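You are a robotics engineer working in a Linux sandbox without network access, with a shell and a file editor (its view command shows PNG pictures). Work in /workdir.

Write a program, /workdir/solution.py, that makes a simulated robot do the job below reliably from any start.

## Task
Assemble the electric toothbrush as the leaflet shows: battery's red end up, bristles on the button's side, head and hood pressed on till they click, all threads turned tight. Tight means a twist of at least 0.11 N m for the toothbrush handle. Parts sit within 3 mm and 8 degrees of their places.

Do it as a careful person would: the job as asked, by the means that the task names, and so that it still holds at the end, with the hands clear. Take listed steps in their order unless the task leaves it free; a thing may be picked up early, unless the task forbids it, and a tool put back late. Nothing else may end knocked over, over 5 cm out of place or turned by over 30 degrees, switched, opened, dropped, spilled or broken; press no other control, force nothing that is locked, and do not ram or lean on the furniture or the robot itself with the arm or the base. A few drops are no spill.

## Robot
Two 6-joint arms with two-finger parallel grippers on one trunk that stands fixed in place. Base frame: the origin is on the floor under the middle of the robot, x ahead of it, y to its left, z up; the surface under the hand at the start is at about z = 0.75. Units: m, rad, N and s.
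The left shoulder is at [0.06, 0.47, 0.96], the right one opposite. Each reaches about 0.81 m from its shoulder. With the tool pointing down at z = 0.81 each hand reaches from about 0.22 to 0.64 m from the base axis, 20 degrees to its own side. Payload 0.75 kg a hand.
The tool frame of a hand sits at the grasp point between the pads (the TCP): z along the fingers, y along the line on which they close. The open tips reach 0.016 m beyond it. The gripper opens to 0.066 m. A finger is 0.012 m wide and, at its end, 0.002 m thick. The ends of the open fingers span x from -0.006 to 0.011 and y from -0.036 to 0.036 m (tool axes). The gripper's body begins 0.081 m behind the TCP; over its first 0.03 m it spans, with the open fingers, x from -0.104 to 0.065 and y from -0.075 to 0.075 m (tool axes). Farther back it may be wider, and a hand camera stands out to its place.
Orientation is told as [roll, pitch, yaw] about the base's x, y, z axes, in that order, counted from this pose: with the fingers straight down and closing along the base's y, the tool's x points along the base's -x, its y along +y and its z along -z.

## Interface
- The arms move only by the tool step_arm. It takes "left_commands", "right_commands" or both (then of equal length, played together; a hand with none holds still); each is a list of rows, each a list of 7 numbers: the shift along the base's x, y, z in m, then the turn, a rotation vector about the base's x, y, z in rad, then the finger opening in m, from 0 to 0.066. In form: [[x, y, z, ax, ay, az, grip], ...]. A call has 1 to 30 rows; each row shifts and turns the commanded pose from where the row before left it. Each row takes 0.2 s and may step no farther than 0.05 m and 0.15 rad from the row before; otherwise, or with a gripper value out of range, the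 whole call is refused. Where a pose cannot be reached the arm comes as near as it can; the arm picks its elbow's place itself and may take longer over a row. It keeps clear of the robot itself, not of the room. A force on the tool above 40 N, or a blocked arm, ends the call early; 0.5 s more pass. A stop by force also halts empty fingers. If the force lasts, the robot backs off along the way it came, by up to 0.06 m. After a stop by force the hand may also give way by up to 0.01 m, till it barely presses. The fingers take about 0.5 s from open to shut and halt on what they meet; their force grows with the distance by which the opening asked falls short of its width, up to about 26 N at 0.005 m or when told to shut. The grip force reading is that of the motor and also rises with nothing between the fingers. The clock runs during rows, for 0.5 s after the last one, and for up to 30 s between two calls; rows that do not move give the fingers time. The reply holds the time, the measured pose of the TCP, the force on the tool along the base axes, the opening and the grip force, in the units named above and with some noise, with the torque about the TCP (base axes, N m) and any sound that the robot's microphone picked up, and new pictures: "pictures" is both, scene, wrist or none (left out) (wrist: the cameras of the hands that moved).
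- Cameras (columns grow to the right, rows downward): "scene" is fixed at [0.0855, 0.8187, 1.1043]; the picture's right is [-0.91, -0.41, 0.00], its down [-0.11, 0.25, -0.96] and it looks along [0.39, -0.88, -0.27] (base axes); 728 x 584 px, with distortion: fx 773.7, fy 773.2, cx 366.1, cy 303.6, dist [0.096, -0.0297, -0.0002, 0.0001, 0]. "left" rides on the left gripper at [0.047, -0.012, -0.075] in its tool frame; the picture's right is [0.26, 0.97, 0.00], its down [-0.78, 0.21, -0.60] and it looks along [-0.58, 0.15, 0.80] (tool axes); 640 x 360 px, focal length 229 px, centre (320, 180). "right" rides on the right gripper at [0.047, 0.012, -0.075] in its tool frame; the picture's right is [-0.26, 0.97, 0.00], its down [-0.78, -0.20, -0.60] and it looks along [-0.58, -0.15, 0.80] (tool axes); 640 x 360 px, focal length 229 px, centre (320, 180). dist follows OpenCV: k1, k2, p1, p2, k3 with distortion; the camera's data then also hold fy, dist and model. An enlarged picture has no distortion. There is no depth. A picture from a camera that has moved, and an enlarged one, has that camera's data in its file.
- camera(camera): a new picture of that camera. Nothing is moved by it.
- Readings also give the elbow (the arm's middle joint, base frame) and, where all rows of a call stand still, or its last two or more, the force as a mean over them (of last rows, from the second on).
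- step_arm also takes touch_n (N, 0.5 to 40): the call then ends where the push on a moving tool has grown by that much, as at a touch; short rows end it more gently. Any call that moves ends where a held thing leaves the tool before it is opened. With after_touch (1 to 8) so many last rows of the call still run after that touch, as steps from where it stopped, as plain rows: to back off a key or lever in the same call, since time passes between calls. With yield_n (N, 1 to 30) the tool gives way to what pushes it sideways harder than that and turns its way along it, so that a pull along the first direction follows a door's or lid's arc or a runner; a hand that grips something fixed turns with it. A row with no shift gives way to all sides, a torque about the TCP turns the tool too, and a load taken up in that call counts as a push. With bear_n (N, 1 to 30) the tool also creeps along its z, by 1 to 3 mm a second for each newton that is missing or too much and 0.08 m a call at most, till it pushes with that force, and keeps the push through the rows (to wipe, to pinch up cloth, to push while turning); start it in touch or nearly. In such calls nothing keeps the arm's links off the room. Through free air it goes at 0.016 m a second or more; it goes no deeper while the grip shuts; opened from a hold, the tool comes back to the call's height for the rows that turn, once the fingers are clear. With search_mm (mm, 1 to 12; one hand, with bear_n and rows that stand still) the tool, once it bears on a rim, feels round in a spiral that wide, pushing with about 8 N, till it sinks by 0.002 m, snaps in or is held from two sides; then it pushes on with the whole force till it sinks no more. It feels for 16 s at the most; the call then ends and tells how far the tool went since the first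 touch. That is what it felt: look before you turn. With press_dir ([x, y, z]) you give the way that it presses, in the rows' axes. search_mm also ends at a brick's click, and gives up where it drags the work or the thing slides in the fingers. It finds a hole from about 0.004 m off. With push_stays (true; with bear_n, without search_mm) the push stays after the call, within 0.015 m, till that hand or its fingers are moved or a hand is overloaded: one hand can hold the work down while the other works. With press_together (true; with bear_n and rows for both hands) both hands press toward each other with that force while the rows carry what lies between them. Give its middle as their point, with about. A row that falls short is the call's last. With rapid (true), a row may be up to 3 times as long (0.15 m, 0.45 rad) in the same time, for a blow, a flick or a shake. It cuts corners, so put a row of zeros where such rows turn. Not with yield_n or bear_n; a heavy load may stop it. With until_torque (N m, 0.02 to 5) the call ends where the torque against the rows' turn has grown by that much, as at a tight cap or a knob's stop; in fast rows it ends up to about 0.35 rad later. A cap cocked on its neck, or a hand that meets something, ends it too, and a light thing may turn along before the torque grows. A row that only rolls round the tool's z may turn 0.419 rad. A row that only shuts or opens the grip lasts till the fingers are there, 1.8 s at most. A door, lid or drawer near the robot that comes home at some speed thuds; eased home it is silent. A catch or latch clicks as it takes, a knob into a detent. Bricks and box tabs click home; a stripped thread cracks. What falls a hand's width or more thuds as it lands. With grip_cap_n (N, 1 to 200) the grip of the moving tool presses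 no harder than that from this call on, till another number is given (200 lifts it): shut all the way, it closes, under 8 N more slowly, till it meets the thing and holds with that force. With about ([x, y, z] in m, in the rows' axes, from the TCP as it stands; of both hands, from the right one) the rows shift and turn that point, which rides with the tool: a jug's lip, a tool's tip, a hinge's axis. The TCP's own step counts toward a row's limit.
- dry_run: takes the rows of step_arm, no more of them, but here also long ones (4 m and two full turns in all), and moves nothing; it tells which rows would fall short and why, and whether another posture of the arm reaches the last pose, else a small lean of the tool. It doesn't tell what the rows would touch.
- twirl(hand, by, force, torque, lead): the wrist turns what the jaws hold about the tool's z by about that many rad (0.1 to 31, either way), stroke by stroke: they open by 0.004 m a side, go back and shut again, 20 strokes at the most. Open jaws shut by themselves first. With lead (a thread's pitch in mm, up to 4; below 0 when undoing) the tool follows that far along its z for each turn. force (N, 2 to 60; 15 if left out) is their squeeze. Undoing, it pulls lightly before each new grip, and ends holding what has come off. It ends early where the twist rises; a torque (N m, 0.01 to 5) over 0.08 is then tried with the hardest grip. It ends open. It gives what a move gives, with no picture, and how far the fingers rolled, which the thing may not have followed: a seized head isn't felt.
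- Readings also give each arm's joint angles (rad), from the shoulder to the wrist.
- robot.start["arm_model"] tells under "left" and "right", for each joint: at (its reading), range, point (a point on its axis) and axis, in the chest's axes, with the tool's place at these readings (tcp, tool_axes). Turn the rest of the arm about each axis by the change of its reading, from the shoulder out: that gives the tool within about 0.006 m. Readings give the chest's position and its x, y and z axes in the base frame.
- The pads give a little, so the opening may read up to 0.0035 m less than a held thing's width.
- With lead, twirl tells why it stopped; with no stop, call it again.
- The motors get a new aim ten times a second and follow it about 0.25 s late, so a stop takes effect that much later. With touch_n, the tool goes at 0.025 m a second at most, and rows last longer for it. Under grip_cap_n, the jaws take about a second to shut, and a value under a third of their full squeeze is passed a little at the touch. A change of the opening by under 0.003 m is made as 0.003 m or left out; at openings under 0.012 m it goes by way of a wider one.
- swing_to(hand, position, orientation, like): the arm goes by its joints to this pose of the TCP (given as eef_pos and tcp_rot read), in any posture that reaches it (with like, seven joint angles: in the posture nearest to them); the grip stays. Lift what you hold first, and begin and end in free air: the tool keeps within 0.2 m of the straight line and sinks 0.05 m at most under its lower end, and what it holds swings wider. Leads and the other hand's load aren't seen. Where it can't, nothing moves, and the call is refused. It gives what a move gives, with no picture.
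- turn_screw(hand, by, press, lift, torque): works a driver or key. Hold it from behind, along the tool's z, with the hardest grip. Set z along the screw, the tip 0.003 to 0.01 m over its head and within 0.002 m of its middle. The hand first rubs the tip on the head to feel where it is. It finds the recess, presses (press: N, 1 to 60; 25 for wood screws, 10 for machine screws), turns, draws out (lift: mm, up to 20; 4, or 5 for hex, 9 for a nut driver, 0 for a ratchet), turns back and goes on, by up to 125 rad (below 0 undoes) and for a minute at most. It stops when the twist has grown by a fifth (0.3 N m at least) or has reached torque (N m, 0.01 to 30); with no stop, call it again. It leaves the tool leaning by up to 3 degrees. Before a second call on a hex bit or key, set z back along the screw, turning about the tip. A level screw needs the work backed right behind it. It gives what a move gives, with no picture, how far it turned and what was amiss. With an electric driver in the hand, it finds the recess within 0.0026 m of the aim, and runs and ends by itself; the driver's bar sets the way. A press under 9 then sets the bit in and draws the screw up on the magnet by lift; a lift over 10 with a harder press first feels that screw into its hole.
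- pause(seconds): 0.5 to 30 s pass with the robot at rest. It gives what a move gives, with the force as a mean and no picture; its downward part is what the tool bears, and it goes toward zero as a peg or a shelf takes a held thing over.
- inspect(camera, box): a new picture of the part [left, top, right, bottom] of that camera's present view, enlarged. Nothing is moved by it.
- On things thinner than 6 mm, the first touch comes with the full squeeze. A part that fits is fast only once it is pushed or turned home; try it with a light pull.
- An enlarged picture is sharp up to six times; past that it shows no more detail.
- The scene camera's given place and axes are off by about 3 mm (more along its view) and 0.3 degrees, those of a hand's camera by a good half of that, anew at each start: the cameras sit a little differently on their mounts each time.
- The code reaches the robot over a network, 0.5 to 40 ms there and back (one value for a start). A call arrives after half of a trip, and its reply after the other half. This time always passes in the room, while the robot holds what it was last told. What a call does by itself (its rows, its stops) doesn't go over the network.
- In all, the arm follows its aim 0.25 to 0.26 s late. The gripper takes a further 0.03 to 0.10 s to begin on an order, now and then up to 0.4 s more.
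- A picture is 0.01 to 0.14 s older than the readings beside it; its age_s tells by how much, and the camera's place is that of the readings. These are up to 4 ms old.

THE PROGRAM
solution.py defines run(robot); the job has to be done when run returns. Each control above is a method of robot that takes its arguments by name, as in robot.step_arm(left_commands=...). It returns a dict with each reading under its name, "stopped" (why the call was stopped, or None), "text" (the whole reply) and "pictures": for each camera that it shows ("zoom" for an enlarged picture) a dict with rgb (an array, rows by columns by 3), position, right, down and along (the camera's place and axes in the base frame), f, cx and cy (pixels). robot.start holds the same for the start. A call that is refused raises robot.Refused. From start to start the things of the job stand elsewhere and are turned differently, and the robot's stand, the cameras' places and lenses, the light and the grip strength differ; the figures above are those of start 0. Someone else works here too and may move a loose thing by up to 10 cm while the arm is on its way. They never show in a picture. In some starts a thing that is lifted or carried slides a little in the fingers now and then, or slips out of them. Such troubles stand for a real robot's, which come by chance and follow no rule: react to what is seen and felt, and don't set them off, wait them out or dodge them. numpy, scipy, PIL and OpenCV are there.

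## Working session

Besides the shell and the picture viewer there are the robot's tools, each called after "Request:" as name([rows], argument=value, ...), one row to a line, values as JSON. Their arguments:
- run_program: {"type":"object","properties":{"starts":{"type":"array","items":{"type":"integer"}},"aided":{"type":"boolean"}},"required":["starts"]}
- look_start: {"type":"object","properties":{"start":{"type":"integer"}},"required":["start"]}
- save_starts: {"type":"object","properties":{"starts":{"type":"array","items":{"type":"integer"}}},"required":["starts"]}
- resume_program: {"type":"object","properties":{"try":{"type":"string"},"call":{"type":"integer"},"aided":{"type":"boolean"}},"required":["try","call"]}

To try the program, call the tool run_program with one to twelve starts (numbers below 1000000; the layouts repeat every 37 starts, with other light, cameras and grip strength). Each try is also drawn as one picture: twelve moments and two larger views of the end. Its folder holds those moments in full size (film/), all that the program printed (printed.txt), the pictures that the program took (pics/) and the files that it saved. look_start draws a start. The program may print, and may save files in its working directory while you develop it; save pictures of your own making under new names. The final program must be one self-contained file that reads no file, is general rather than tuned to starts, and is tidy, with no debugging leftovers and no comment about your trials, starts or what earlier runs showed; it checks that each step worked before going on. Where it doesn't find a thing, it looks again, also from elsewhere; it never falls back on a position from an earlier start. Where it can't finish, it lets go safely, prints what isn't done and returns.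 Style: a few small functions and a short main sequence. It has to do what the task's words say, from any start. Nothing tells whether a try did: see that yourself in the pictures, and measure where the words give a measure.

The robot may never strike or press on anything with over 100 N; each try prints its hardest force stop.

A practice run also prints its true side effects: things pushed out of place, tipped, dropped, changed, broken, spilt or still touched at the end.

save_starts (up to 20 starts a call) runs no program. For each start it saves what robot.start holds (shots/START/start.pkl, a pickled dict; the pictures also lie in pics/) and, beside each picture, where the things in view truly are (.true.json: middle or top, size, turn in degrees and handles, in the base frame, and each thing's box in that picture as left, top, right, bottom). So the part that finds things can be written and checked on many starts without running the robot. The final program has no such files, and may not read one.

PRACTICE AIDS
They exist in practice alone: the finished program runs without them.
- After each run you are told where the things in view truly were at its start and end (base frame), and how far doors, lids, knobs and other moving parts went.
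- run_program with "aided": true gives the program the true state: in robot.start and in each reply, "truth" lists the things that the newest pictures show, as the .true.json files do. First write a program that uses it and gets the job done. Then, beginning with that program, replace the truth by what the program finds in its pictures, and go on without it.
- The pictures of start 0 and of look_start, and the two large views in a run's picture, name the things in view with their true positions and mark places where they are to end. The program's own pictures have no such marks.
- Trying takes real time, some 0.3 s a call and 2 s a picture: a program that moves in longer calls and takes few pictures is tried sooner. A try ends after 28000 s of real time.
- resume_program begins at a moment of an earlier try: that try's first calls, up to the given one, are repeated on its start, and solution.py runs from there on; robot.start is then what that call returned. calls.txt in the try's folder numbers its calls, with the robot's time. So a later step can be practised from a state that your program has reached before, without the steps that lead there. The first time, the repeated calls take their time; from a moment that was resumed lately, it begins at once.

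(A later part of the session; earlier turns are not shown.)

```bash
cd /workdir; wc -l src/*.py dev/*.py old/*; cat src/a_geom.py src/b_shapes.py
```

```text
    118 src/a_geom.py
    146 src/b_shapes.py
    203 src/c_vision.py
     53 src/d_kin.py
    242 src/e_arm.py
    199 src/f_bench.py
    121 src/g_find.py
     85 src/h_survey.py
     67 src/i_parts.py
    144 src/j_grips.py
    104 dev/dbg.py
     49 dev/e1.py
      9 dev/e10.py
     21 dev/e11.py
     16 dev/e12.py
     12 dev/e13.py
     15 dev/e2.py
     35 dev/e3.py
     44 dev/e4.py
     18 dev/e5.py
     12 dev/e6.py
     21 dev/e7.py
     17 dev/e8.py
     19 dev/e9.py
     31 dev/m2.py
     35 dev/m3.py
     18 dev/m4.py
     15 dev/m5.py
     93 dev/meas.py
     12 dev/t.py
     10 dev/t1.py
     12 dev/t2.py
     27 dev/t3.py
     76 old/dbg1.py
    285 old/i_parts_v1.py
      0 old/src1
   2384 total
from collections import namedtuple

import cv2
import numpy as np
from scipy.spatial.transform import Rotation

MM = 1e-3
DEG = np.pi / 180
X, Y, Z = np.eye(3)
DESK = 0.75
RNG = np.random.default_rng(0)


class Mishap(Exception):
    """Something went otherwise than planned."""


# ---------------------------------------------------------------- geometry

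def norm(v):
    return np.linalg.norm(v, axis=-1)


def unit(v):
    v = np.asarray(v, float)
    return v / (norm(v)[..., None] + 1e-12)


def turn(rotvec):
    return Rotation.from_rotvec(rotvec).as_matrix()


def rotvec(R):
    return Rotation.from_matrix(R).as_rotvec()


def across(v, axis):
    return v - (v * axis).sum(-1, keepdims=True) * axis


def wrap(a):
    return (a + np.pi) % (2 * np.pi) - np.pi


def heading(a):
    return np.stack([np.cos(a), np.sin(a), 0 * a], -1)


def bearing(v):
    return np.arctan2(v[..., 1], v[..., 0])


def angle(a, b):
    return np.arccos(np.clip((unit(a) * unit(b)).sum(-1), -1, 1))


def arc(a, b):
    """The shortest rotation that takes direction a to direction b."""
    return turn(unit(np.cross(a, b)) * angle(a, b))


def pose(p=(0, 0, 0), R=np.eye(3)):
    p, R = np.asarray(p, float), np.asarray(R, float)
    T = np.zeros(np.broadcast_shapes(p.shape[:-1], R.shape[:-2]) + (4, 4))
    T[..., :3, :3], T[..., :3, 3], T[..., 3, 3] = R, p, 1
    return T


def moved(T, shift):
    return pose(shift) @ T


def lift(height):
    return pose(Z * height * MM)


def spin(axis, angles):
    angles = np.asarray(angles, float)
    return turn(angles.reshape(-1, 1) * axis).reshape(angles.shape + (3, 3))


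def spun(T, angles):
    """T turned round its own z."""
    return T @ pose(R=spin(Z, angles))


def along(p, axis):
    """Poses at p whose z is the given axis."""
    z = unit(axis)
    x = unit(np.cross(np.where(np.abs(z[..., 2:]) > 0.9, Y, Z), z))
    return pose(p, np.stack([x, np.cross(z, x), z], -1))


def inv(T):
    return np.linalg.inv(T)


def place(T, points):
    return np.asarray(points) @ np.swapaxes(T[..., :3, :3], -1, -2) + (
        T[..., :3, 3] if np.ndim(points) == 1 else T[..., None, :3, 3])


def spot(T, height=0.0):
    """The point of a pose's z axis at that height."""
    return T[..., :3, 3] + height * T[..., :3, 2]


def nudge(T, step, about):
    """T shifted by step[:3] and turned by step[3:] about a point."""
    R = turn(step[..., 3:])
    return pose(about + step[..., :3] - R @ about, R) @ T


def offset(A, B, about):
    """The step for which nudge(B, step, about) is A."""
    D = A @ inv(B)
    return np.r_[place(D, about) - about, rotvec(D[:3, :3])]


# ----------------------------------------------- shapes (given in millimetres)
# Each gives its outline as seen from an eye, tells what it hides, and lists its
# solids: pose, half sizes, and the radius by which they are rounded about z.

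class Lathe:
    """A turned solid round z, with its profile and visible rims as (height, radius)."""

    def __init__(self, profile, rims, gap):
        self.profile, self.rims, self.gap = np.array(profile) * MM, np.array(rims) * MM, gap * MM
        self.walls = [(*a, *b) for a, b in zip(self.profile, self.profile[1:]) if b[0] - a[0] > 2.5 * MM]
        self.solids = [(pose(Z * (z0 + z1) / 2), Z * (z1 - z0 + MM) / 2, max(r0, r1))
                       for z0, r0, z1, r1 in self.walls]
        self.height, self.radius = self.profile.max(0)

    def outline(self, eye, coarse):
        rho, phi = norm(eye[:, :2]), bearing(eye)
        parts = []
        for z0, r0, z1, r1 in self.walls:
            k = (r0 + (r1 - r0) / (z1 - z0) * (eye[:, 2] - z0)) / (rho + 1e-9)
            t = midpoints((z1 - z0) / (self.gap * coarse) + 1)[:, None]
            for side in (1, -1):
                out = heading(phi + side * np.arccos(np.clip(k, -1, 1)))[:, None]
                run = out * (r1 - r0) + Z * (z1 - z0)
                parts.append((out * r0 + Z * z0 + t * run, unit(run) + 0 * t,
                              np.repeat(np.abs(k)[:, None] < 1, len(t), 1)))
        for z, r in self.rims:
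            out = heading(phi[:, None] + 2 * np.pi * midpoints(max(8, 2 * np.pi * r / (self.gap * coarse))))
            parts.append((out * r + Z * z, np.cross(Z, out), np.ones(out.shape[:2], bool)))
        return joined(parts)

    def wall(self, z):
        return np.interp(z, *self.profile.T, left=0, right=0)

    def hides(self, points, eye):
        d = eye[:, None] - points
        hidden = norm(points[..., :2]) < 0.97 * np.minimum(*(self.wall(points[..., 2] + dz * MM) for dz in (-0.3, 0.3)))
        for z, r in self.profile:
            t = (z - points[..., 2]) / (d[..., 2] + 1e-12)
            miss = np.hypot(points[..., 0] + t * d[..., 0], points[..., 1] + t * d[..., 1])
            hidden |= (t > 1e-5) & (t < 1) & (miss < r - 0.1 * MM)
        t = -(points[..., :2] * d[..., :2]).sum(-1) / ((d[..., :2] ** 2).sum(-1) + 1e-12)
        nearest = points + np.clip(t, 0, 1)[..., None] * d
        return hidden | (t > 1e-4) & (norm(nearest[..., :2]) < 0.97 * self.wall(nearest[..., 2]))


class Lines:
    """Straight edges (from, to, the side from which they are seen) on an optional box."""

    def __init__(self, edges, gap, box=None):
        self.points, self.tangents, self.sides = np.moveaxis(np.array(
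            [((a + t * (b - a)) * MM, unit(b - a), side) for a, b, side in np.array(edges, float)
             for t in midpoints(norm(b - a) / gap + 1)]), 1, 0)
        self.solids = [(pose(np.array(box[0]) * MM, spin(X, box[2])), np.array(box[1]) * MM, 0)] if box else []

    def outline(self, eye, coarse):
        points = self.points[::coarse] + 0 * eye[:, None]
        return points, 0 * points + self.tangents[::coarse], ((eye[:, None] - points) * self.sides[::coarse]).sum(-1) >= 0

    def hides(self, points, eye):
        return np.zeros(points.shape[:2], bool)


class Group:
    """Several shapes, each with its pose."""

    def __init__(self, members, height=0, radius=0):
        self.members, self.height, self.radius = members, height * MM, radius * MM
        self.solids = [(T @ P, half, r) for shape, T in members for P, half, r in shape.solids]

    def outline(self, eye, coarse):
        parts = []
        for shape, T in self.members:
            points, tangents, seen = shape.outline(place(inv(T), eye), coarse)
            parts.append((place(T, points), tangents @ T[:3, :3].T, seen))
        return joined(parts)

    def hides(self, points, eye):
        return np.any([shape.hides(place(inv(T), points), place(inv(T), eye)) for shape, T in self.members], 0)


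def midpoints(count):
    return (np.arange(int(count)) + 0.5) / int(count)


def joined(parts):
    return [np.concatenate(a, 1) for a in zip(*parts)]


def board(a, b, pegs):
    corners = [(a, b), (-a, b), (-a, -b), (a, -b)]
    edges = []
    for p, q in zip(corners, corners[1:] + corners[:1]):
        out = unit([p[0] + q[0], p[1] + q[1], 0])
        edges += [((*p, 7), (*q, 7), -out), ((*p, 0.5), (*q, 0.5), out)]
    plank = Lines(edges, 2.5, ((0, 0, 4), (a, b, 4), 0))
    return Group([(plank, pose())] + [(Lathe(profile, profile + rims, 2.5), pose(X * x * MM))
                                      for x, profile, rims in pegs], 8, a)


def leaflet():
    def on_face(x, up, behind=0):
        return np.array([x, -94.3, 2.7]) + spin(X, -30 * DEG) @ (0, behind, up)

    rows = [((-w, up), (w, up)) for w, up in ((210, 0), (200, 7), (200, 139), (200, 270.5), (210, 301.5))]
    columns = [((x, 7), (x, 270.5)) for x in (-200.5, -100.5, 0, 100.5, 200.5)]
    sides = [((x, 0), (x, 301.5)) for x in (-210, 210)]
    edges = [(on_face(*a), on_face(*b), (0, -0.87, 0.5)) for a, b in rows + columns + sides]
    return Group([(Lines(edges, 8, (on_face(0, 150, 50), (211, 50, 153), -30 * DEG)), pose())], 265, 210)


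def brush_head():
    """The bristles point along -y."""
    stem = Lathe([(0, 6.65), (9.5, 6.35), (30.5, 3.3), (42.8, 2.6)], [(0, 6.65)], 0.6)
    edges = [((0, -2.5, z), (0, -8.45, z), (0, 0, 0)) for z in (47.35, 62.65)]
    plate = np.array([(2.9, 0, 43.8), (4.8, 0, 48.6), (4.8, 0, 60.5), (4.2, 0, 62.7), (2.6, 0, 64.1), (0, 0, 64.5)])
    for side in (1, -1):
        for a, b in zip(plate * (side, 1, 1), plate[1:] * (side, 1, 1)):
            edges += [(a + Y * y, b + Y * y, unit(np.cross(Y * side, b - a)) + Y * np.sign(y)) for y in (-1, 2.4)]
    for x, count in ((-2.9, 5), (0, 7), (2.9, 5)):
        for z in 55 + 2.2 * (np.arange(count) - count // 2):
            tuft = 1.15 * heading(np.arange(9) * np.pi / 4)[:, [0, 2, 1]] + (x, -8.45, z)
            edges += [(a, b, (0.1 * x, -1, 0)) for a, b in zip(tuft, tuft[1:]) if abs(a[2] - b[2]) > 0.5]
    return Group([(stem, pose()), (Lines(edges, 0.6, ((0, -3, 54), (4.8, 5.5, 10.5), 0)), pose())], 64.5, 6.65)


SHAPES = {
    "leaflet": leaflet(),
    "battery board": board(70, 40, [(35, [(8, 7.2), (31, 7.2), (34, 4.2)], []),
                                    (-35, [(8, 10.1), (19.5, 10.1)], [(19.5, 7.6)])]),
    "head board": board(95, 40, [(60, [(8, 9.6), (20, 9.6), (24, 5.6)], []), (-60, [(8, 7), (16, 7)], [])]),
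    "foot": Lathe([(0.7, 17.45), (24, 13.85), (24, 10.45), (35.1, 10.45), (36, 9.6)],
                  [(0.7, 17.45), (24, 13.85), (24, 10.45), (36, 9.6), (36, 8.3)], 1.2),
    "battery": Lathe([(0.5, 7.1), (48, 7.1), (48.5, 6.5), (48.5, 2.75), (50, 2.75)],
                     [(0.5, 7.1), (37, 7.1), (48, 7.1), (50, 2.75)], 1),
    "handle": Lathe([(0, 13.85), (25, 13.9), (50, 13.55), (75, 12.05), (75, 9.85), (82, 9.85), (83, 8.9),
                     (83, 5), (89, 5), (90, 4), (90, 1.55), (107.5, 1.55)],
                    [(0, 13.85), (75, 12.05), (75, 9.85), (82, 9.85), (83, 5), (89, 5)], 1.4),
    "ring": Lathe([(0, 8.25), (7.8, 8.25)], [(0, 8.25), (7.8, 8.25), (7.8, 6.1)], 0.7),
    "head": brush_head(),
    "hood": Lathe([(0, 12), (82.4, 12), (84, 10.5)], [(0, 12), (82.4, 12), (84, 10.5)], 1.4),
}
OPEN_FINGERS = Lines([((a[0], side * a[1], a[2]), (b[0], side * b[1], b[2]), (0, 0, 0))
                      for side in (1, -1) for a, b in (((8.84, 32.44, 14.58), (-0.6, 32.44, 14.5)),
                                                       ((-0.6, 32.44, 14.5), (-14.85, 36.32, -25.5)),
                                                       ((8.84, 34.86, 14.58), (12.61, 42.28, -3.42)))], 0.7)wc: old/src1: Is a directory
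```

```bash
cd /workdir; cat src/c_vision.py src/d_kin.py
```

```text
# ------------------------------------------------------------------- vision

class Guess:
    """A pose that is known to within a spread: three shifts (mm), three turns (degrees) about a point."""

    def __init__(self, T, about, spread, shape=None, axes=np.eye(3)):
        self.shape = shape
        self.expect(T, about, spread, axes)

    def expect(self, T, about, spread, axes=np.eye(3)):
        self.T = self.expected = T
        self.about = np.array(about)
        self.root = np.kron(np.eye(2), axes) * spread * np.repeat([MM, DEG], 3)

    def draw(self, count):
        return nudge(self.T, RNG.normal(size=(count, 6)) @ self.root.T * np.linspace(0, 1.6, count)[:, None] ** 0.3,
                     self.about)


class View(Guess):
    """One picture with its camera, and the edges that it shows."""

    def __init__(self, picture, white=None):
        self.rgb, self.f = picture["rgb"], picture["f"]
        self.centre = np.array([picture["cx"], picture["cy"]]) - 0.5
        if "dist" in picture:
            K = np.array([[self.f, 0, self.centre[0]], [0, self.f, self.centre[1]], [0, 0, 1]])
            self.rgb = cv2.undistort(self.rgb, K, np.array(picture["dist"], float))
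        u, _, v = np.linalg.svd(np.array([picture[k] for k in ("right", "down", "along")]).T)
        super().__init__(pose(picture["position"], u @ v), picture["position"], (3, 3, 3, 0.3, 0.3, 0.3))
        self.size = np.array(self.rgb.shape[1::-1])
        self.free = np.ones(self.rgb.shape[:2], np.uint8)
        self.white = white or max(float(np.percentile(self.rgb, 90)), 30)
        light = np.sqrt(self.rgb.astype(np.float32) / self.white + 0.03)
        r, g, b = np.moveaxis(light, 2, 0)
        self.tone = cv2.GaussianBlur(np.dstack([(r + g + b) / 3, 1.3 * (r - g), g - b]), (0, 0), 0.8)
        slope = np.abs(np.diff(cv2.blur(self.tone, (1, 5)), axis=1))
        self.grain = max(float(np.median(norm(slope))) * 2.5, 0.002)
        self.maps = {}

    def depth(self, points):
        return (points - self.T[:3, 3]) @ self.T[:3, 2]

    def project(self, points):
        q = (points - self.T[:3, 3]) @ self.T[:3, :3]
        return self.f * q[..., :2] / np.maximum(q[..., 2:], 1e-3) + self.centre

    def ray(self, uv):
        q = (np.asarray(uv, float) - self.centre) / self.f
        return np.concatenate([q, np.ones(q.shape[:-1] + (1,))], -1) @ self.T[:3, :3].T

    def pixels(self, uv):
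        """Column, row and whether the picture shows that place."""
        u, v = np.moveaxis(np.clip(np.rint(uv), 0, self.size - 1).astype(int), -1, 0)
        return u, v, (np.minimum(u, v) > 3) & (u < self.size[0] - 4) & (v < self.size[1] - 4) & (self.free[v, u] > 0)

    def cover(self, points):
        """Disregard what the hull of these points covers."""
        if self.depth(points).min() > 3 * MM:
            hull = cv2.convexHull(self.project(points).astype(np.int32))
            cv2.fillConvexPoly(self.free, hull, 0)
            cv2.polylines(self.free, [hull], True, 0, 7)

    def edge_maps(self, slack):
        """For 12 directions, how clear an edge lies within slack pixels."""
        if slack not in self.maps:
            tone = cv2.GaussianBlur(self.tone, (0, 0), 0.8)
            gx, gy = cv2.Sobel(tone, -1, 1, 0, scale=1 / 8), cv2.Sobel(tone, -1, 0, 1, scale=1 / 8)
            xx, xy, yy = (gx * gx).sum(2), (gx * gy).sum(2), (gy * gy).sum(2)
            maps = []
            for c, s, _ in heading(np.arange(12) * np.pi / 12).astype(np.float32):
                square = np.maximum(xx * c * c + 2 * xy * c * s + yy * s * s, 0)
                crosswise, lengthwise = np.sqrt(square), np.sqrt(np.maximum(xx + yy - square, 0))
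                m = np.maximum(crosswise - 1.5 * lengthwise - 0.3 * self.grain, 0) / (crosswise + self.grain)
                m = cv2.dilate(cv2.blur(m * self.free, (3, 3)), np.ones((slack + 1 | 1,) * 2, np.uint8))
                maps.append(cv2.GaussianBlur(m, (0, 0), slack / 2.5))
            self.maps[slack] = np.array(maps, np.float16)
        return self.maps[slack]

    def nearest_edges(self, uv, normal, reach):
        """Distance along each normal to the likeliest edge, and how clear that is."""
        s = np.arange(-np.ceil(reach) - 1, np.ceil(reach) + 1.1, 0.5)
        profile = 0
        for side in (-3, -1.5, 0, 1.5, 3):
            at = uv[:, None] + normal[:, None] * s[:, None] + (side * normal[:, ::-1] * (1, -1))[:, None]
            profile = profile + cv2.remap(self.tone, at.astype(np.float32), None, cv2.INTER_CUBIC,
                                          borderMode=cv2.BORDER_REPLICATE) / 5
        slope, s = norm(profile[:, 2:] - profile[:, :-2]), s[2:-2]
        before, here, after = slope[:, :-2], slope[:, 1:-1], slope[:, 2:]
        clear = np.maximum(here - 0.6 * self.grain, 0) / (here + self.grain)
        clear *= (here >= before) & (here > after)
        k = np.arange(len(uv)), (clear * np.exp(-1.5 * (s / reach) ** 2)).argmax(1)
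        fine = 0.25 * (before[k] - after[k]) / np.minimum(before[k] - 2 * here[k] + after[k], -1e-9)
        return s[k[1]] + np.clip(fine, -0.5, 0.5), clear[k]


def trace(view, shape, poses, coarse=1, alike=False):
    """The outline at each pose: points, pixels, their normals, and which of them the view shows."""
    eye = place(inv(poses[:1] if alike else poses), view.T[:3, 3])
    points, tangents, seen = shape.outline(eye, coarse)
    if len(eye) == 1:
        seen = seen & ~shape.hides(points, eye)
    points, tangents = place(poses, points), tangents @ np.swapaxes(poses[:, :3, :3], 1, 2)
    uv = view.project(points)
    normal = unit(view.project(points + 1e-4 * tangents) - uv)[..., ::-1] * (1, -1)
    return points, uv, normal, seen & view.pixels(uv)[2]


def rate(views, shape, poses, slack, alike=False):
    """A rough edge score for many poses at once."""
    scores = []
    for batch in np.array_split(poses, len(poses) // 1000 + 1):
        total = count = 0
        for view in views:
            _, uv, normal, seen = trace(view, shape, batch, 4, alike)
            u, v, _ = view.pixels(uv)
            direction = np.rint(bearing(normal) * 12 / np.pi).astype(int) % 12
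            total = total + (view.edge_maps(slack)[direction, v, u] * seen).sum(1, float)
            count = count + seen.sum(1)
        scores.append(total / (count + 8))
    return np.concatenate(scores)


def edge_terms(view, body, others, reach):
    """Normal equations for a step that lays the body's outline on the edges, and its support."""
    points, uv, normal, seen = (a[0] for a in trace(view, body.shape, body.T[None]))
    for other in others:
        seen &= ~other.shape.hides(place(inv(other.T), points[None]), place(inv(other.T), view.T[None, :3, 3]))[0]
    if seen.sum() < 5:
        return np.zeros((6, 6)), np.zeros(6), (0, 0)
    points, uv, normal = points[seen], uv[seen], normal[seen]
    miss, clear = view.nearest_edges(uv, normal, reach)
    weight = clear * np.clip(1 - (miss / reach) ** 2, 0, 1) ** 2
    push = np.c_[normal * view.f, -((uv - view.centre) * normal).sum(1)] @ view.T[:3, :3].T
    push /= view.depth(points)[:, None]
    J = np.c_[push, np.cross(points - body.about, push)]
    A = J.T * weight / reach ** 2
    return A @ J, A @ miss, (weight.sum(), seen.sum())


def adjust(views, bodies, reaches=(4, 3, 2.5, 2, 2), cameras=True, seen_at=None):
    """Fit the bodies, and the cameras with them, to the edges. Gives each body's support from 0 to 1.
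    With seen_at, the first round takes the edges at which each view alone shows each body."""
    guesses = list(bodies) + list(views) * cameras
    for reach in reaches:
        H, g = np.zeros((len(guesses), 6, len(guesses), 6)), np.zeros((len(guesses), 6))
        tally = np.zeros((len(bodies), len(views), 2))
        for i, guess in enumerate(guesses):
            H[i, :, i] = inv(guess.root @ guess.root.T)
            g[i] = H[i, :, i] @ offset(guess.expected, guess.T, guess.about)
        for i, body in enumerate(bodies):
            others = [b for b in bodies if b is not body and norm(b.about - body.about) < 0.15]
            for k, view in enumerate(views):
                there = seen_at[i][k] if seen_at else body
                A, b, tally[i, k] = edge_terms(view, there, others, reach)
                b = b + A @ offset(there.T, body.T, body.about)
                lever = np.eye(6)
                lever[:3, 3:] = np.cross(np.eye(3), body.about - view.about).T
                links = [(i, np.eye(6)), (len(bodies) + k, -lever)][:1 + cameras]
                for m, P in links:
                    g[m] += P.T @ b
                    for n, Q in links:
                        H[m, :, n] += P.T @ A @ Q
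        steps = np.linalg.solve(H.reshape(g.size, g.size), g.ravel()).reshape(-1, 6)
        for i, guess in enumerate(guesses):
            guess.T, guess.certainty = nudge(guess.T, steps[i], guess.about), H[i, :, i]
        seen_at = None
    return tally[..., 0].sum(1) / (tally[..., 1].sum(1) + 25)


def hunt(views, body, count=1500, tries=4, slack=6):
    """Fit one body from the best of many poses within its spread. Gives its support."""
    poses = body.draw(count)
    results = []
    for body.T in poses[np.argsort(-rate(views, body.shape, poses, slack, alike=True))[:tries]]:
        support, = adjust(views, [body], (1.5 * slack, slack, 4, 3, 2.5, 2, 2), cameras=False)
        results.append((support, body.T))
    support, body.T = max(results, key=lambda result: result[0])
    return support


def register(view, shape, T, count=1500):
    """Move the camera so that it sees the shape at T. Gives the support."""
    body = Guess(T, view.about, 1, shape)
    body.root = view.root
    support = hunt([view], body, count)
    view.T = T @ inv(body.T) @ view.T
    return support


def match(views, bodies):
    """Hunt for each body in each view, then fit them all together. Gives the supports."""
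    def seen(body, view):
        alone = Guess(body.T, body.about, 1, body.shape)
        carried = np.eye(6)
        carried[:3, 3:] = np.cross(np.eye(3), body.about - view.about).T
        both = np.hstack([body.root, carried @ view.root])
        alone.root = np.linalg.cholesky(both @ both.T)
        hunt([view], alone, 2000, 4, 7)
        return alone

    return adjust(views, bodies, (2.5, 6, 4, 3, 2.5, 2, 2), seen_at=[[seen(b, view) for view in views] for b in bodies])

# --------------------------------------------------------------- kinematics

TOOL_DOWN = np.diag([-1.0, 1.0, -1.0])
WRIST_TO_TOOL = np.array([[0.0, 0, 1], [0, 1, 0], [-1, 0, 0]])
UPPER_ARM, FOREARM, HAND = np.hypot(0.0595, 0.3), 0.3, 0.1997
ELBOW_BEND = np.arctan2(0.0595, 0.3)
LOW = np.array([-3.05, -1.81, 0.035, -3.05, -1.83, -3.05])
HIGH = np.array([3.05, 1.22, 3.1, 3.05, 2.19, 3.05])


class Chain:
    """The joints of one arm; the left arm mirrors the right."""

    def __init__(self, shoulder, mirror):
        self.shoulder, self.mirror = np.array(shoulder), mirror

    def frames(self, q):
        """The joints' axes and points, and the tool's pose."""
        q = np.asarray(q, float)
        waist = spin(Z, self.mirror * q[..., 0])
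        lean = q[..., 1] + ELBOW_BEND
        elbow = self.shoulder + UPPER_ARM * (waist @ spin(Y, lean))[..., 2]
        forearm = waist @ spin(Y, q[..., 1] + q[..., 2] - np.pi / 2)
        wrist = elbow + FOREARM * forearm[..., 0]
        rolled = forearm @ spin(X, self.mirror * q[..., 3])
        hand = rolled @ spin(Y, q[..., 4]) @ spin(X, self.mirror * q[..., 5])
        axes = [self.mirror * waist[..., 2], waist[..., 1], waist[..., 1],
                self.mirror * forearm[..., 0], rolled[..., 1], self.mirror * hand[..., 0]]
        points = [self.shoulder + 0 * elbow, self.shoulder + 0 * elbow, elbow, wrist, wrist, wrist]
        return np.stack(axes, -2), np.stack(points, -2), pose(wrist + HAND * hand[..., 0], hand @ WRIST_TO_TOOL)

    def tool(self, q):
        return self.frames(q)[2]

    def jacobian(self, q):
        axes, points, T = self.frames(q)
        return np.swapaxes(np.concatenate([np.cross(axes, T[..., None, :3, 3] - points), axes], -1), -1, -2)

    def solve(self, T, bend, stretch=False):
        """Joint angles for tool poses, with the wrist bent to that sign; NaN where out of reach, unless stretched."""
        d = spot(T, -HAND) - self.shoulder
        waist, far = bearing(d), np.clip(norm(d), 0.1, UPPER_ARM + FOREARM - MM)
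        rise = np.arccos((UPPER_ARM ** 2 + far ** 2 - FOREARM ** 2) / (2 * UPPER_ARM * far))
        inner = np.arccos((UPPER_ARM ** 2 + FOREARM ** 2 - far ** 2) / (2 * UPPER_ARM * FOREARM))
        shoulder, elbow = angle(d, Z) - rise - ELBOW_BEND, np.pi - inner + ELBOW_BEND
        forearm = spin(Z, waist) @ spin(Y, shoulder + elbow - np.pi / 2)
        M = np.swapaxes(forearm, -1, -2) @ T[..., :3, :3] @ WRIST_TO_TOOL.T
        pitch = bend * np.arccos(np.clip(M[..., 0, 0], -1, 1))
        roll = np.arctan2(bend * M[..., 1, 0], -bend * M[..., 2, 0])
        twist = np.arctan2(bend * M[..., 0, 1], bend * M[..., 0, 2])
        q = np.stack([self.mirror * waist, shoulder, elbow, self.mirror * roll, pitch, self.mirror * twist], -1)
        return np.where((stretch | (far == norm(d)))[..., None], q, np.nan)
```

```bash
cd /workdir; cat src/e_arm.py src/f_bench.py
```

```text
# --------------------------------------------------------------------- arms

WIDE = 66 * MM
PLAY = np.array([2, 13, 8, 4, 5, 3]) * 1e-3
SAG = np.array([3, 40, 25, 12, 12, 3]) * 1e-3
STIFFNESS = np.array([150, 220, 220, 60, 130, 20])
BIAS_SPREAD = np.r_[[0.003] * 3, [0.006] * 3, [0.025] * 6, [0.03, 0.03, 0.05, 0.1, 0.1, 0.01], [0.0007] * 3, [0.004] * 3]

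# Balls (x, y, z, radius) in the tool's frame; a finger's y counts from its pad.
FINGER_BALLS = np.array([(0.5, 1, 14, 1.7), (7.5, 1, 14, 1.7), (-1, 2.5, 8, 2.8), (8, 2.5, 8, 2.8), (-3, 5, 0, 4.5),
                         (9, 5, 0, 4.5), (-4, 8, -10, 7), (9, 8, -10, 7), (-6, 12, -22, 10), (11, 12, -22, 10),
                         (-8, 16, -36, 14), (14, 16, -36, 14), (-10, 17, -58, 16), (11, 17, -58, 16)]) * MM
HAND_BALLS = np.array([(x, y, -91, 24) for x in (-13, 13) for y in (-60, -30, 0, 30, 60)]
                      + [(50, -8, -76, 23), (50, 8, -76, 23), (42, 0, -105, 28), (-55, 0, -110, 35), (-87, 0, -110, 38),
                         (0, 0, -125, 42), (0, 0, -165, 48), (0, 0, -205, 52)]) * MM
FINGER_HULLS = [np.array(hull) * MM for hull in (
    [(-1, 0, 15), (9, 0, 15), (9, 3, 15), (16, 1, -22), (16.5, 18, -22), (-14, 3, -22), (-14, 18, -22)],
    [(x, y, z) for y in (4, 24) for x, z in ((15, -22), (21, -27), (25, -33), (25.5, -39), (23, -46),
                                             (-14, -22), (-22, -40), (-22, -68), (22, -68))])]


class Refusal(Mishap):
    """The robot did not take an order."""


class Arm(Chain):
    """An arm whose soft joints, and whose readings' errors, are allowed for."""

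    def __init__(self, robot, side, mirror):
        super().__init__([0.06, -0.47 * mirror, 0.96], mirror)
        self.robot, self.side, self.grip = robot, side, WIDE
        self.note(robot.start)
        self.aim, self.sag, self.drift = self.reading, np.array([0, -16, -7, 0, 0, 0]) * 1e-3, np.zeros(6)
        self.lens = View(robot.start["pictures"][side])
        self.mount = self.told_mount = self.lens.T = inv(self.reading) @ self.lens.T
        for hull in self.finger_hulls(pose()):
            self.lens.cover(hull)
        self.bias, self.doubt, self.sightings, self.tweak = 0 * BIAS_SPREAD, np.diag(BIAS_SPREAD ** 2), [], pose()
        self.load = self.hold = self.white = None

    def note(self, reply):
        position, angles, joints, self.gap = (reply[f"{self.side}_{key}"]
                                              for key in ("eef_pos", "tcp_rot", "joint angles", "finger_gap"))
        self.reply, self.q = reply, np.delete(joints, 2)
        self.reading = pose(position, Rotation.from_euler("xyz", angles).as_matrix() @ TOOL_DOWN)

    # What the readings mean

    def model(self, q, bias=None):
        """Where the tool truly is at these joint readings."""
        bias = self.bias if bias is None else bias
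        axes, points, T = self.frames(q)
        lever = np.cross(axes, spot(T, -0.1)[..., None, :] - points)[..., 2]
        T = self.tool(q + bias[6:12] + bias[12:18] * lever)
        return nudge(T, bias[:6], self.shoulder) @ pose(bias[18:21], turn(bias[21:]))

    def error(self, q):
        return inv(self.tool(q)) @ self.model(q) @ self.tweak

    @property
    def T(self):
        return self.reading @ self.error(self.q)

    def reach(self, T, bend=None):
        """The joint readings at which the tool truly is at T; NaN where out of reach."""
        bend = np.sign(self.q[4]) if bend is None else bend
        q = self.solve(T, bend, stretch=True)
        for _ in range(3):
            told = T @ inv(self.error(q))
            q = self.solve(told, bend, stretch=True)
        return self.solve(told, bend)

    def sensitivity(self, q):
        """How the camera's pose follows from each term of the bias."""
        C = self.model(q) @ self.mount
        return np.stack([offset(self.model(q, self.bias + d) @ self.mount, C, C[:3, 3]) * 1e5
                         for d in np.eye(len(self.bias)) * 1e-5], 1)

    def calibrate(self):
        """Fit the bias to all views whose true pose was found."""
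        scatter = np.diag(np.repeat([0.6 * MM, 0.12 * DEG], 3) ** 2)
        self.tweak = pose()
        for _ in range(3):
            H, g = np.diag(BIAS_SPREAD ** -2.0), -self.bias / BIAS_SPREAD ** 2
            for view in self.sightings:
                C = view.reading @ self.error(view.q) @ self.mount
                J = self.sensitivity(view.q)
                weighted = J.T @ inv(inv(view.certainty) + scatter)
                H, g = H + weighted @ J, g + weighted @ offset(view.T, C, C[:3, 3])
            self.doubt = inv(H)
            self.bias = self.bias + self.doubt @ g

    def place_camera(self, view):
        """Give a view of this hand's camera its likely true pose."""
        view.q, view.reading = self.q, view.T @ inv(self.told_mount)
        view.T = view.expected = view.reading @ self.error(self.q) @ self.mount
        view.about = view.T[:3, 3]
        J = self.sensitivity(self.q)
        view.root = np.linalg.cholesky(J @ self.doubt @ J.T + np.diag(np.repeat([MM, 0.25 * DEG], 3) ** 2))

    def trust(self, view):
        """Take the pose found for this view as true, for moves near it."""
        self.tweak = self.tweak @ inv(view.reading @ self.error(view.q)) @ view.T @ inv(self.mount)

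    def find_fingers(self, view):
        """Find from the open fingers how the camera sits on the hand."""
        view.free[:], view.maps = 1, {}
        view.expect(self.mount, self.mount[:3, 3], (1.7, 1.7, 1.7, 0.15, 0.15, 0.15))
        if register(view, OPEN_FINGERS, pose()) > 0.5:
            self.mount = self.lens.T = view.T
            return True

    def balls(self, q, gap):
        """Centres and radii of balls that enclose the arm."""
        finger = FINGER_BALLS + (0, gap / 2, 0, 0)
        local = np.vstack([finger, finger * (1, -1, 1, 1), HAND_BALLS])
        joints = self.frames(q)[1]
        forearm = joints[..., 2:3, :] + np.linspace(0, 0.85, 5)[:, None] * (joints[..., 3:4, :] - joints[..., 2:3, :])
        centres = np.concatenate([place(self.model(q) @ self.tweak, local[:, :3]), forearm], -2)
        return centres, np.r_[local[:, 3], [0.06] * 5]

    def finger_hulls(self, T):
        return [place(T, (hull + Y * self.gap / 2) * (1, side, 1)) for hull in FINGER_HULLS for side in (1, -1)]

    # Moving

    def act(self, control, aim, **arguments):
        try:
            self.note(getattr(self.robot, control)(**arguments))
        except self.robot.Refused as refusal:
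            raise Refusal(f"the {self.side} arm refused a move: {refusal}")
        self.aim = aim
        if self.reply["stopped"] or any("out of reach" in key for key in self.reply):
            self.aim = self.reading
            raise Mishap(f"the {self.side} arm stopped: {self.reply['stopped'] or 'out of reach'}")

    def aimed(self):
        """The joint angles that the motors aim for."""
        q = self.solve(self.aim, np.sign(self.q[4]), stretch=True)
        return self.q + wrap(q - self.q)

    def aimed(self):
        """The joint angles that the motors aim for."""
        return self.q + wrap(self.solve(self.aim, np.sign(self.q[4]), stretch=True) - self.q)

    def lead(self, q, before):
        """The aim that brings the joints to q: past it by their sag, and by their play in the way they go."""
        self.drift = np.where(np.abs(q - before) > 1e-3, np.sign(q - before), self.drift)
        return q + self.sag + PLAY * self.drift

    def learn_sag(self, aim, before):
        went = np.abs(self.q - before) > 3 * PLAY
        self.sag = np.where(went, np.clip(aim - self.q - PLAY * self.drift, -SAG, SAG), self.sag)

    def swing(self, q):
        """Go to a posture with all joints together, in short legs that end with the wrist bent."""
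        before, aim = self.q, self.lead(q, self.q)
        way = np.linspace(before, aim, 100, endpoint=False)
        way = way[np.abs(way[:, 4]) > 0.25]
        count = int(np.abs((aim - before) / (0.7, 0.7, 0.9, 1.2, 1.2, 3)).max()) + 1
        for leg in [*way[np.arange(1, count) * len(way) // count], aim]:
            T = self.tool(leg)
            try:
                self.act("swing_to", T, hand=self.side, position=T[:3, 3].tolist(), like=np.insert(leg, 2, 0).tolist(),
                         orientation=Rotation.from_matrix(T[:3, :3] @ TOOL_DOWN).as_euler("xyz").tolist())
            except Refusal:
                LOG('refused', self.side, q=self.q, to=leg)
                self.steer(leg)
        self.learn_sag(aim, before)

    def steer(self, *aims, **options):
        """Lead the joints' aim evenly through these postures."""
        way = [self.aimed()]
        for aim in aims:
            way += list(np.linspace(way[-1], aim, int(np.abs(aim - way[-1]) @ (18, 18, 12, 8, 8, 7.5)) + 2)[1:])
        self.follow(self.tool(way[1:]), **options)

    def follow(self, aims, **options):
        for first in range(0, len(aims), 30):
            way = [self.aim, *aims[first:first + 30]]
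            rows = [[*offset(b, a, a[:3, 3]).round(9).tolist(), self.grip] for a, b in zip(way, way[1:])]
            self.act("step_arm", way[-1], **{self.side + "_commands": rows}, **options)

    def glide(self, *goals, pace=8 * MM):
        """Go in straight lines through these true poses."""
        T, q, aims = self.T, self.q, []
        for goal in goals:
            step = offset(goal, T, T[:3, 3])
            count = int(max(norm(step[:3]) / pace, norm(step[3:]) / 0.08)) + 1
            for following in self.reach(nudge(T, np.linspace(0, step, count + 1)[1:], T[:3, 3])):
                if not np.abs(following - q).max() < 0.5:
                    raise Mishap(f"the {self.side} arm cannot go straight there")
                aims.append(self.lead(following, q))
                q = following
            T = goal
        self.follow(self.tool(aims))

    def shift(self, *steps, pace=8 * MM):
        """Shift the aim without turning it, which the arm follows the most finely."""
        T, aims = self.T, [self.aim]
        told = self.tool(self.reach(moved(T, np.vstack([0 * Z, np.eye(3) * MM]))))[:, :3, 3]
        for step in np.array(steps) @ (told[1:] - told[0]) / MM:
            if not np.isfinite(step).all():
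                raise Mishap(f"the {self.side} arm is stretched out")
            count = int(norm(step) / pace) + 1
            aims += list(moved(aims[-1], np.linspace(0, step, count + 1)[1:]))
        self.follow(aims[1:])

    def miss(self, T, point):
        return place(T, point) - place(self.T, point)

    def advance(self, T, point, way, stride, give=7 * MM):
        """Go step by step along the way till a point of the tool is at its place in T, or lags by the give."""
        lag, miss = 0, self.miss(T, point)
        for _ in range(40):
            left = miss @ way
            if left < 0.7 * MM or lag > give:
                break
            step = min(left, stride)
            self.shift(way * step + 0.7 * across(miss, way))
            miss = self.miss(T, point)
            lag = max(0.9 * lag + step - (left - miss @ way), 0)

    def approach(self, T, point, way, within):
        """Bring a point of the tool to its place in T, arriving along the way, so that friction acts alike."""
        for _ in range(3):
            self.glide(moved(T, -way * 32 * MM), moved(T, -way * 20 * MM))
            self.advance(T, point, way, 3 * MM, 12 * MM)
            if norm(across(self.miss(T, point), way)) < within:
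                break

    def bear(self, posture, force, point):
        """The aim that adds to a posture's aim a push straight down at a point of the tool."""
        T = self.tool(self.q)
        wrench = np.r_[-Z, np.cross(T[:3, :3] @ point, -Z)]
        return posture + np.multiply.outer(force, wrench @ self.jacobian(self.q) / STIFFNESS)

    def fingers(self, opening, **options):
        self.grip = float(np.clip(opening, 0, WIDE))
        self.follow([self.aim], **options)


# ------------------------------------------------- the bench and ways over it

LANDMARKS = ("leaflet", "battery board", "head board")
STAND = [(pose((0, 0, 0.6)), np.array([0.19, 0.7, 0.24]), 0)] + [
    (pose((0.06, y, 0.9)), Z * 0.1, 0.09) for y in (0.47, -0.47)]
UNEXPLORED = (pose((0.5, 0, DESK)), np.array([0.5, 0.7, 0.1]), 0)
PARKED = np.array([0.2, -0.35, 1.75, 0, 1.5, 0.2])
SIGHT = unit([-0.18, 0, 1])


def distance(solids, points):
    """How far each point is from the nearest solid."""
    least = np.full(points.shape[:-1], np.inf)
    for T, half, radius in solids:
        a, b, c = np.moveaxis(np.abs((points - T[:3, 3]) @ T[:3, :3]) - half, -1, 0)
        side = np.hypot(np.maximum(a, 0), np.maximum(b, 0)) + np.minimum(np.maximum(a, b), 0) - radius
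        least = np.minimum(least, np.hypot(np.maximum(side, 0), np.maximum(c, 0)) + np.minimum(np.maximum(side, c), 0))
    return least


def core(shape, count=7):
    """Points on a part's axis, from end to end."""
    return np.linspace(0, shape.height, count)[:, None] * Z


def envelope(shape, T, low=0, high=np.inf):
    """Points round a part, between two heights."""
    heights = np.linspace(max(low, 0), min(high, shape.height), 3)[:, None, None]
    return place(T, (heights * Z + shape.radius * 1.1 * heading(np.arange(6) * np.pi / 3)).reshape(-1, 3))


def awkwardness(q):
    """A cost for postures near the joints' limits, a stretched elbow or a straight wrist; inf beyond them."""
    cost = (0.3 * q[..., 3] ** 2 + 0.03 * q[..., 5] ** 2 + 8 * np.maximum(0.7 - np.abs(q[..., 4]), 0) ** 2
            + 2 * np.maximum(1.0 - q[..., 2], 0) ** 2)
    allowed = ((q > LOW + 0.1) & (q < HIGH - 0.1)).all(-1) & (q[..., 2] > 0.55) & (np.abs(q[..., 4]) > 0.25)
    return np.where(allowed, cost, np.inf)


def postures(arm, T):
    """The easier of the two postures for each true pose, and its cost."""
    q = np.stack([arm.reach(T, bend) for bend in (1, -1)])
    cost = awkwardness(q)
    return np.where((cost[0] <= cost[1])[..., None], *q), cost.min(0)


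class Bench:
    """The arms and what is known of the things before them."""

    def __init__(self, robot):
        self.robot = robot
        self.arms = [Arm(robot, "left", -1), Arm(robot, "right", 1)]
        self.shapes, self.at, self.scene_fix = dict(SHAPES), {}, pose()
        self.fixed = STAND + [UNEXPLORED]

    def other(self, arm):
        return self.arms[arm is self.arms[0]]

    def group(self, names):
        return Group([(self.shapes[name], T) for name, T in self.at.items() if name in names])

    def room(self, points, skip=()):
        """How far each point is from the desk and from the things on it."""
        solids = self.fixed + self.group(set(self.at) - set(skip)).solids
        return np.minimum(distance(solids, points), points[..., 2] - DESK)

    def clearance(self, arm, q, gap, skip=()):
        """How far the arm is from all things in each posture; its body is counted a little larger."""
        centres, radii = arm.balls(q, gap)
        return (self.room(centres, skip) - radii - np.clip(radii - 8 * MM, 0, 4 * MM)).min(-1)

    def leeway(self, arm, q):
        """The clearance with the arm's load and the other arm counted in."""
        least = self.clearance(arm, q, arm.gap)
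        if arm.load:
            shape = self.shapes[arm.load]
            axis = place(arm.model(q) @ arm.tweak @ arm.hold, core(shape))
            least = np.minimum(least, self.room(axis).min(-1) - shape.radius)
        return np.minimum(least, self.between_arms(arm, q))

    def between_arms(self, arm, q):
        (mine, r), (theirs, s) = arm.balls(q, arm.gap), self.other(arm).balls(self.other(arm).q, WIDE)
        return (norm(mine[..., r > 0.012, None, :] - theirs[s > 0.012]) - s[s > 0.012] - r[r > 0.012, None]).min(
            (-1, -2)) - 0.03

    def route(self, arm, goal):
        """Postures that lead to the goal by the lowest clear way, or None."""
        ends = np.array([arm.q, goal])
        tools, spare = arm.model(ends), self.leeway(arm, ends)

        def clear(a, b):
            q = np.linspace(a, b, int(np.abs(a - b).max() / 0.035) + 3)
            away = norm(arm.model(q)[:, None, :3, 3] - tools[:, :3, 3])
            return (self.leeway(arm, q) > np.minimum((spare - 2 * MM + 0.2 * away).min(1), 20 * MM)).all()

        def detours(q, T):
            inward = unit(across(arm.shoulder - T[:3, 3], Z))
            steps = np.array([Z * up + inward * back for up in (0.03, 0.06, 0.1, 0.15, 0.22) for back in (0, 0.06, 0.15)])
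            ways = zip(norm(steps), arm.reach(moved(T, steps), np.sign(q[4])))
            return [(0, q)] + [(c, w) for c, w in ways if np.isfinite(awkwardness(w)) and clear(q, w)]

        if self.between_arms(arm, goal) < 0:
            return None
        if clear(*ends):
            return [goal]
        outs, ins = (detours(q, T) for q, T in zip(ends, tools))
        for _, a, b in sorted(((c + d, a, b) for c, a in outs for d, b in ins), key=lambda way: way[0]):
            if clear(a, b):
                return [q for q in (a, b) if np.abs(q - ends).max(1).min() > 0] + [goal]

    def travel(self, arm, goal):
        way = self.route(arm, goal)
        if way is None and np.abs(self.other(arm).q - PARKED).max() > 0.1 and goal is not PARKED:
            self.travel(self.other(arm), PARKED)
            way = self.route(arm, goal)
        if way is None:
            raise Mishap(f"the {arm.side} arm has no clear way")
        for q in way:
            arm.swing(q)

    def area(self, step):
        """A grid over the desk in front of the leaflet and beside it."""
        grid = np.mgrid[-0.46:0.46:step, -0.34:0:step, :1].reshape(3, -1).T
        points = place(self.at["leaflet"], grid)
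        return points[distance(self.group(["leaflet"]).solids, points + Z * 5 * MM) > 3 * MM]

    def viewpoints(self, arm, points, near, far, count=600):
        """Clear postures from which the hand's camera sees one of the points above its fingers, and their costs."""
        point = RNG.choice(np.reshape(points, (-1, 3)), count)
        swing, tilt, roll, away = RNG.uniform((-1.2, -0.2, -np.pi, near), (1.2, 1.5, np.pi, far), (count, 4)).T
        R = spin(Z, bearing(point - arm.shoulder) + swing) @ spin(Y, -tilt) @ TOOL_DOWN @ spin(Z, roll)
        sight = unit(SIGHT + RNG.normal(size=(count, 3)) * 0.07) * away[:, None]
        q, cost = postures(arm, pose(point, R) @ pose(-arm.mount[:3, 3] - sight))
        q, cost = q[cost < 2], cost[cost < 2]
        clear = self.clearance(arm, q, WIDE) > 0.025
        return q[clear], cost[clear]

    def in_sight(self, arm, eyes, point, skip):
        """Whether nothing but the skipped things lies between the point and each eye."""
        line = point + np.linspace(0.08, 1, 24)[:, None] * (eyes[:, None] - point)
        other = self.other(arm)
        centres, radii = other.balls(other.q, other.gap)
        return (self.room(line, skip) > MM).all(1) & (norm(line[:, :, None] - centres) > radii).all((1, 2))

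    def watch(self, arm, region, near, far, merit, skip):
        """Bring the hand's camera to where it sees a region of points from the direction of most merit."""
        point = region.mean(0)
        q, cost = self.viewpoints(arm, point, near, far, 3000)
        tools = arm.model(q)
        eyes = place(tools, arm.mount[:3, 3])
        shown = arm.lens.pixels(arm.lens.project(place(inv(tools), region)))[2].mean(1)
        cost += 0.2 * np.abs(q - arm.q).max(1) - merit(eyes - point) - 4 * shown
        cost += 2 * ~self.in_sight(arm, eyes, point, skip) + 10 * (self.between_arms(arm, q) < 0.02)
        self.travel_to_any(arm, q[np.argsort(cost)[:4]])

    def travel_to_any(self, arm, goals):
        for goal in goals:
            try:
                return self.travel(arm, goal)
            except Mishap:
                pass
        raise Mishap(f"the {arm.side} arm found no place to look from")

    # Pictures

    def picture(self, arm=None, region=None):
        """A view from a hand's camera, or the scene camera; enlarged to a region of points, or None if it misses it."""
        camera = arm.side if arm else "scene"
        if region is None:
            view = View(self.robot.camera(camera=camera)["pictures"][camera])
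        else:
            lens, in_hand = arm.lens, place(inv(arm.T), region)
            uv = np.clip(lens.project(in_hand), 0, lens.size)
            if lens.depth(in_hand).max() < 0 or np.ptp(uv, axis=0).min() == 0:
                return None
            half = lens.size / 2 * np.clip(((np.ptp(uv, axis=0) + 10) / lens.size).max(), 1 / 6, 1)
            middle = np.clip((uv.min(0) + uv.max(0)) / 2, half, lens.size - half)
            box = np.rint(np.r_[middle - half, middle + half]).astype(int).tolist()
            view = View(self.robot.inspect(camera=camera, box=box)["pictures"]["zoom"], arm.white)
        if arm:
            arm.place_camera(view)
        else:
            view.told = view.T
            view.T = view.expected = self.scene_fix @ view.T
        self.cover_arms(view, arm, np.inf if region is None else view.depth(region.mean(0)))
        return view

    def cover_arms(self, view, owner, depth):
        ring = heading(np.arange(10) * np.pi / 5) @ view.T[:3, :3].T
        for arm in self.arms:
            if arm is owner:
                hulls = arm.finger_hulls(view.T @ inv(arm.mount))
            else:
                hulls = [c + r * ring for c, r in zip(*arm.balls(arm.q, arm.gap)) if r > 15 * MM] + arm.finger_hulls(arm.T)
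                hulls = [hull for hull in hulls if view.depth(hull.mean(0)) < depth]
            for hull in hulls:
                view.cover(hull)
```

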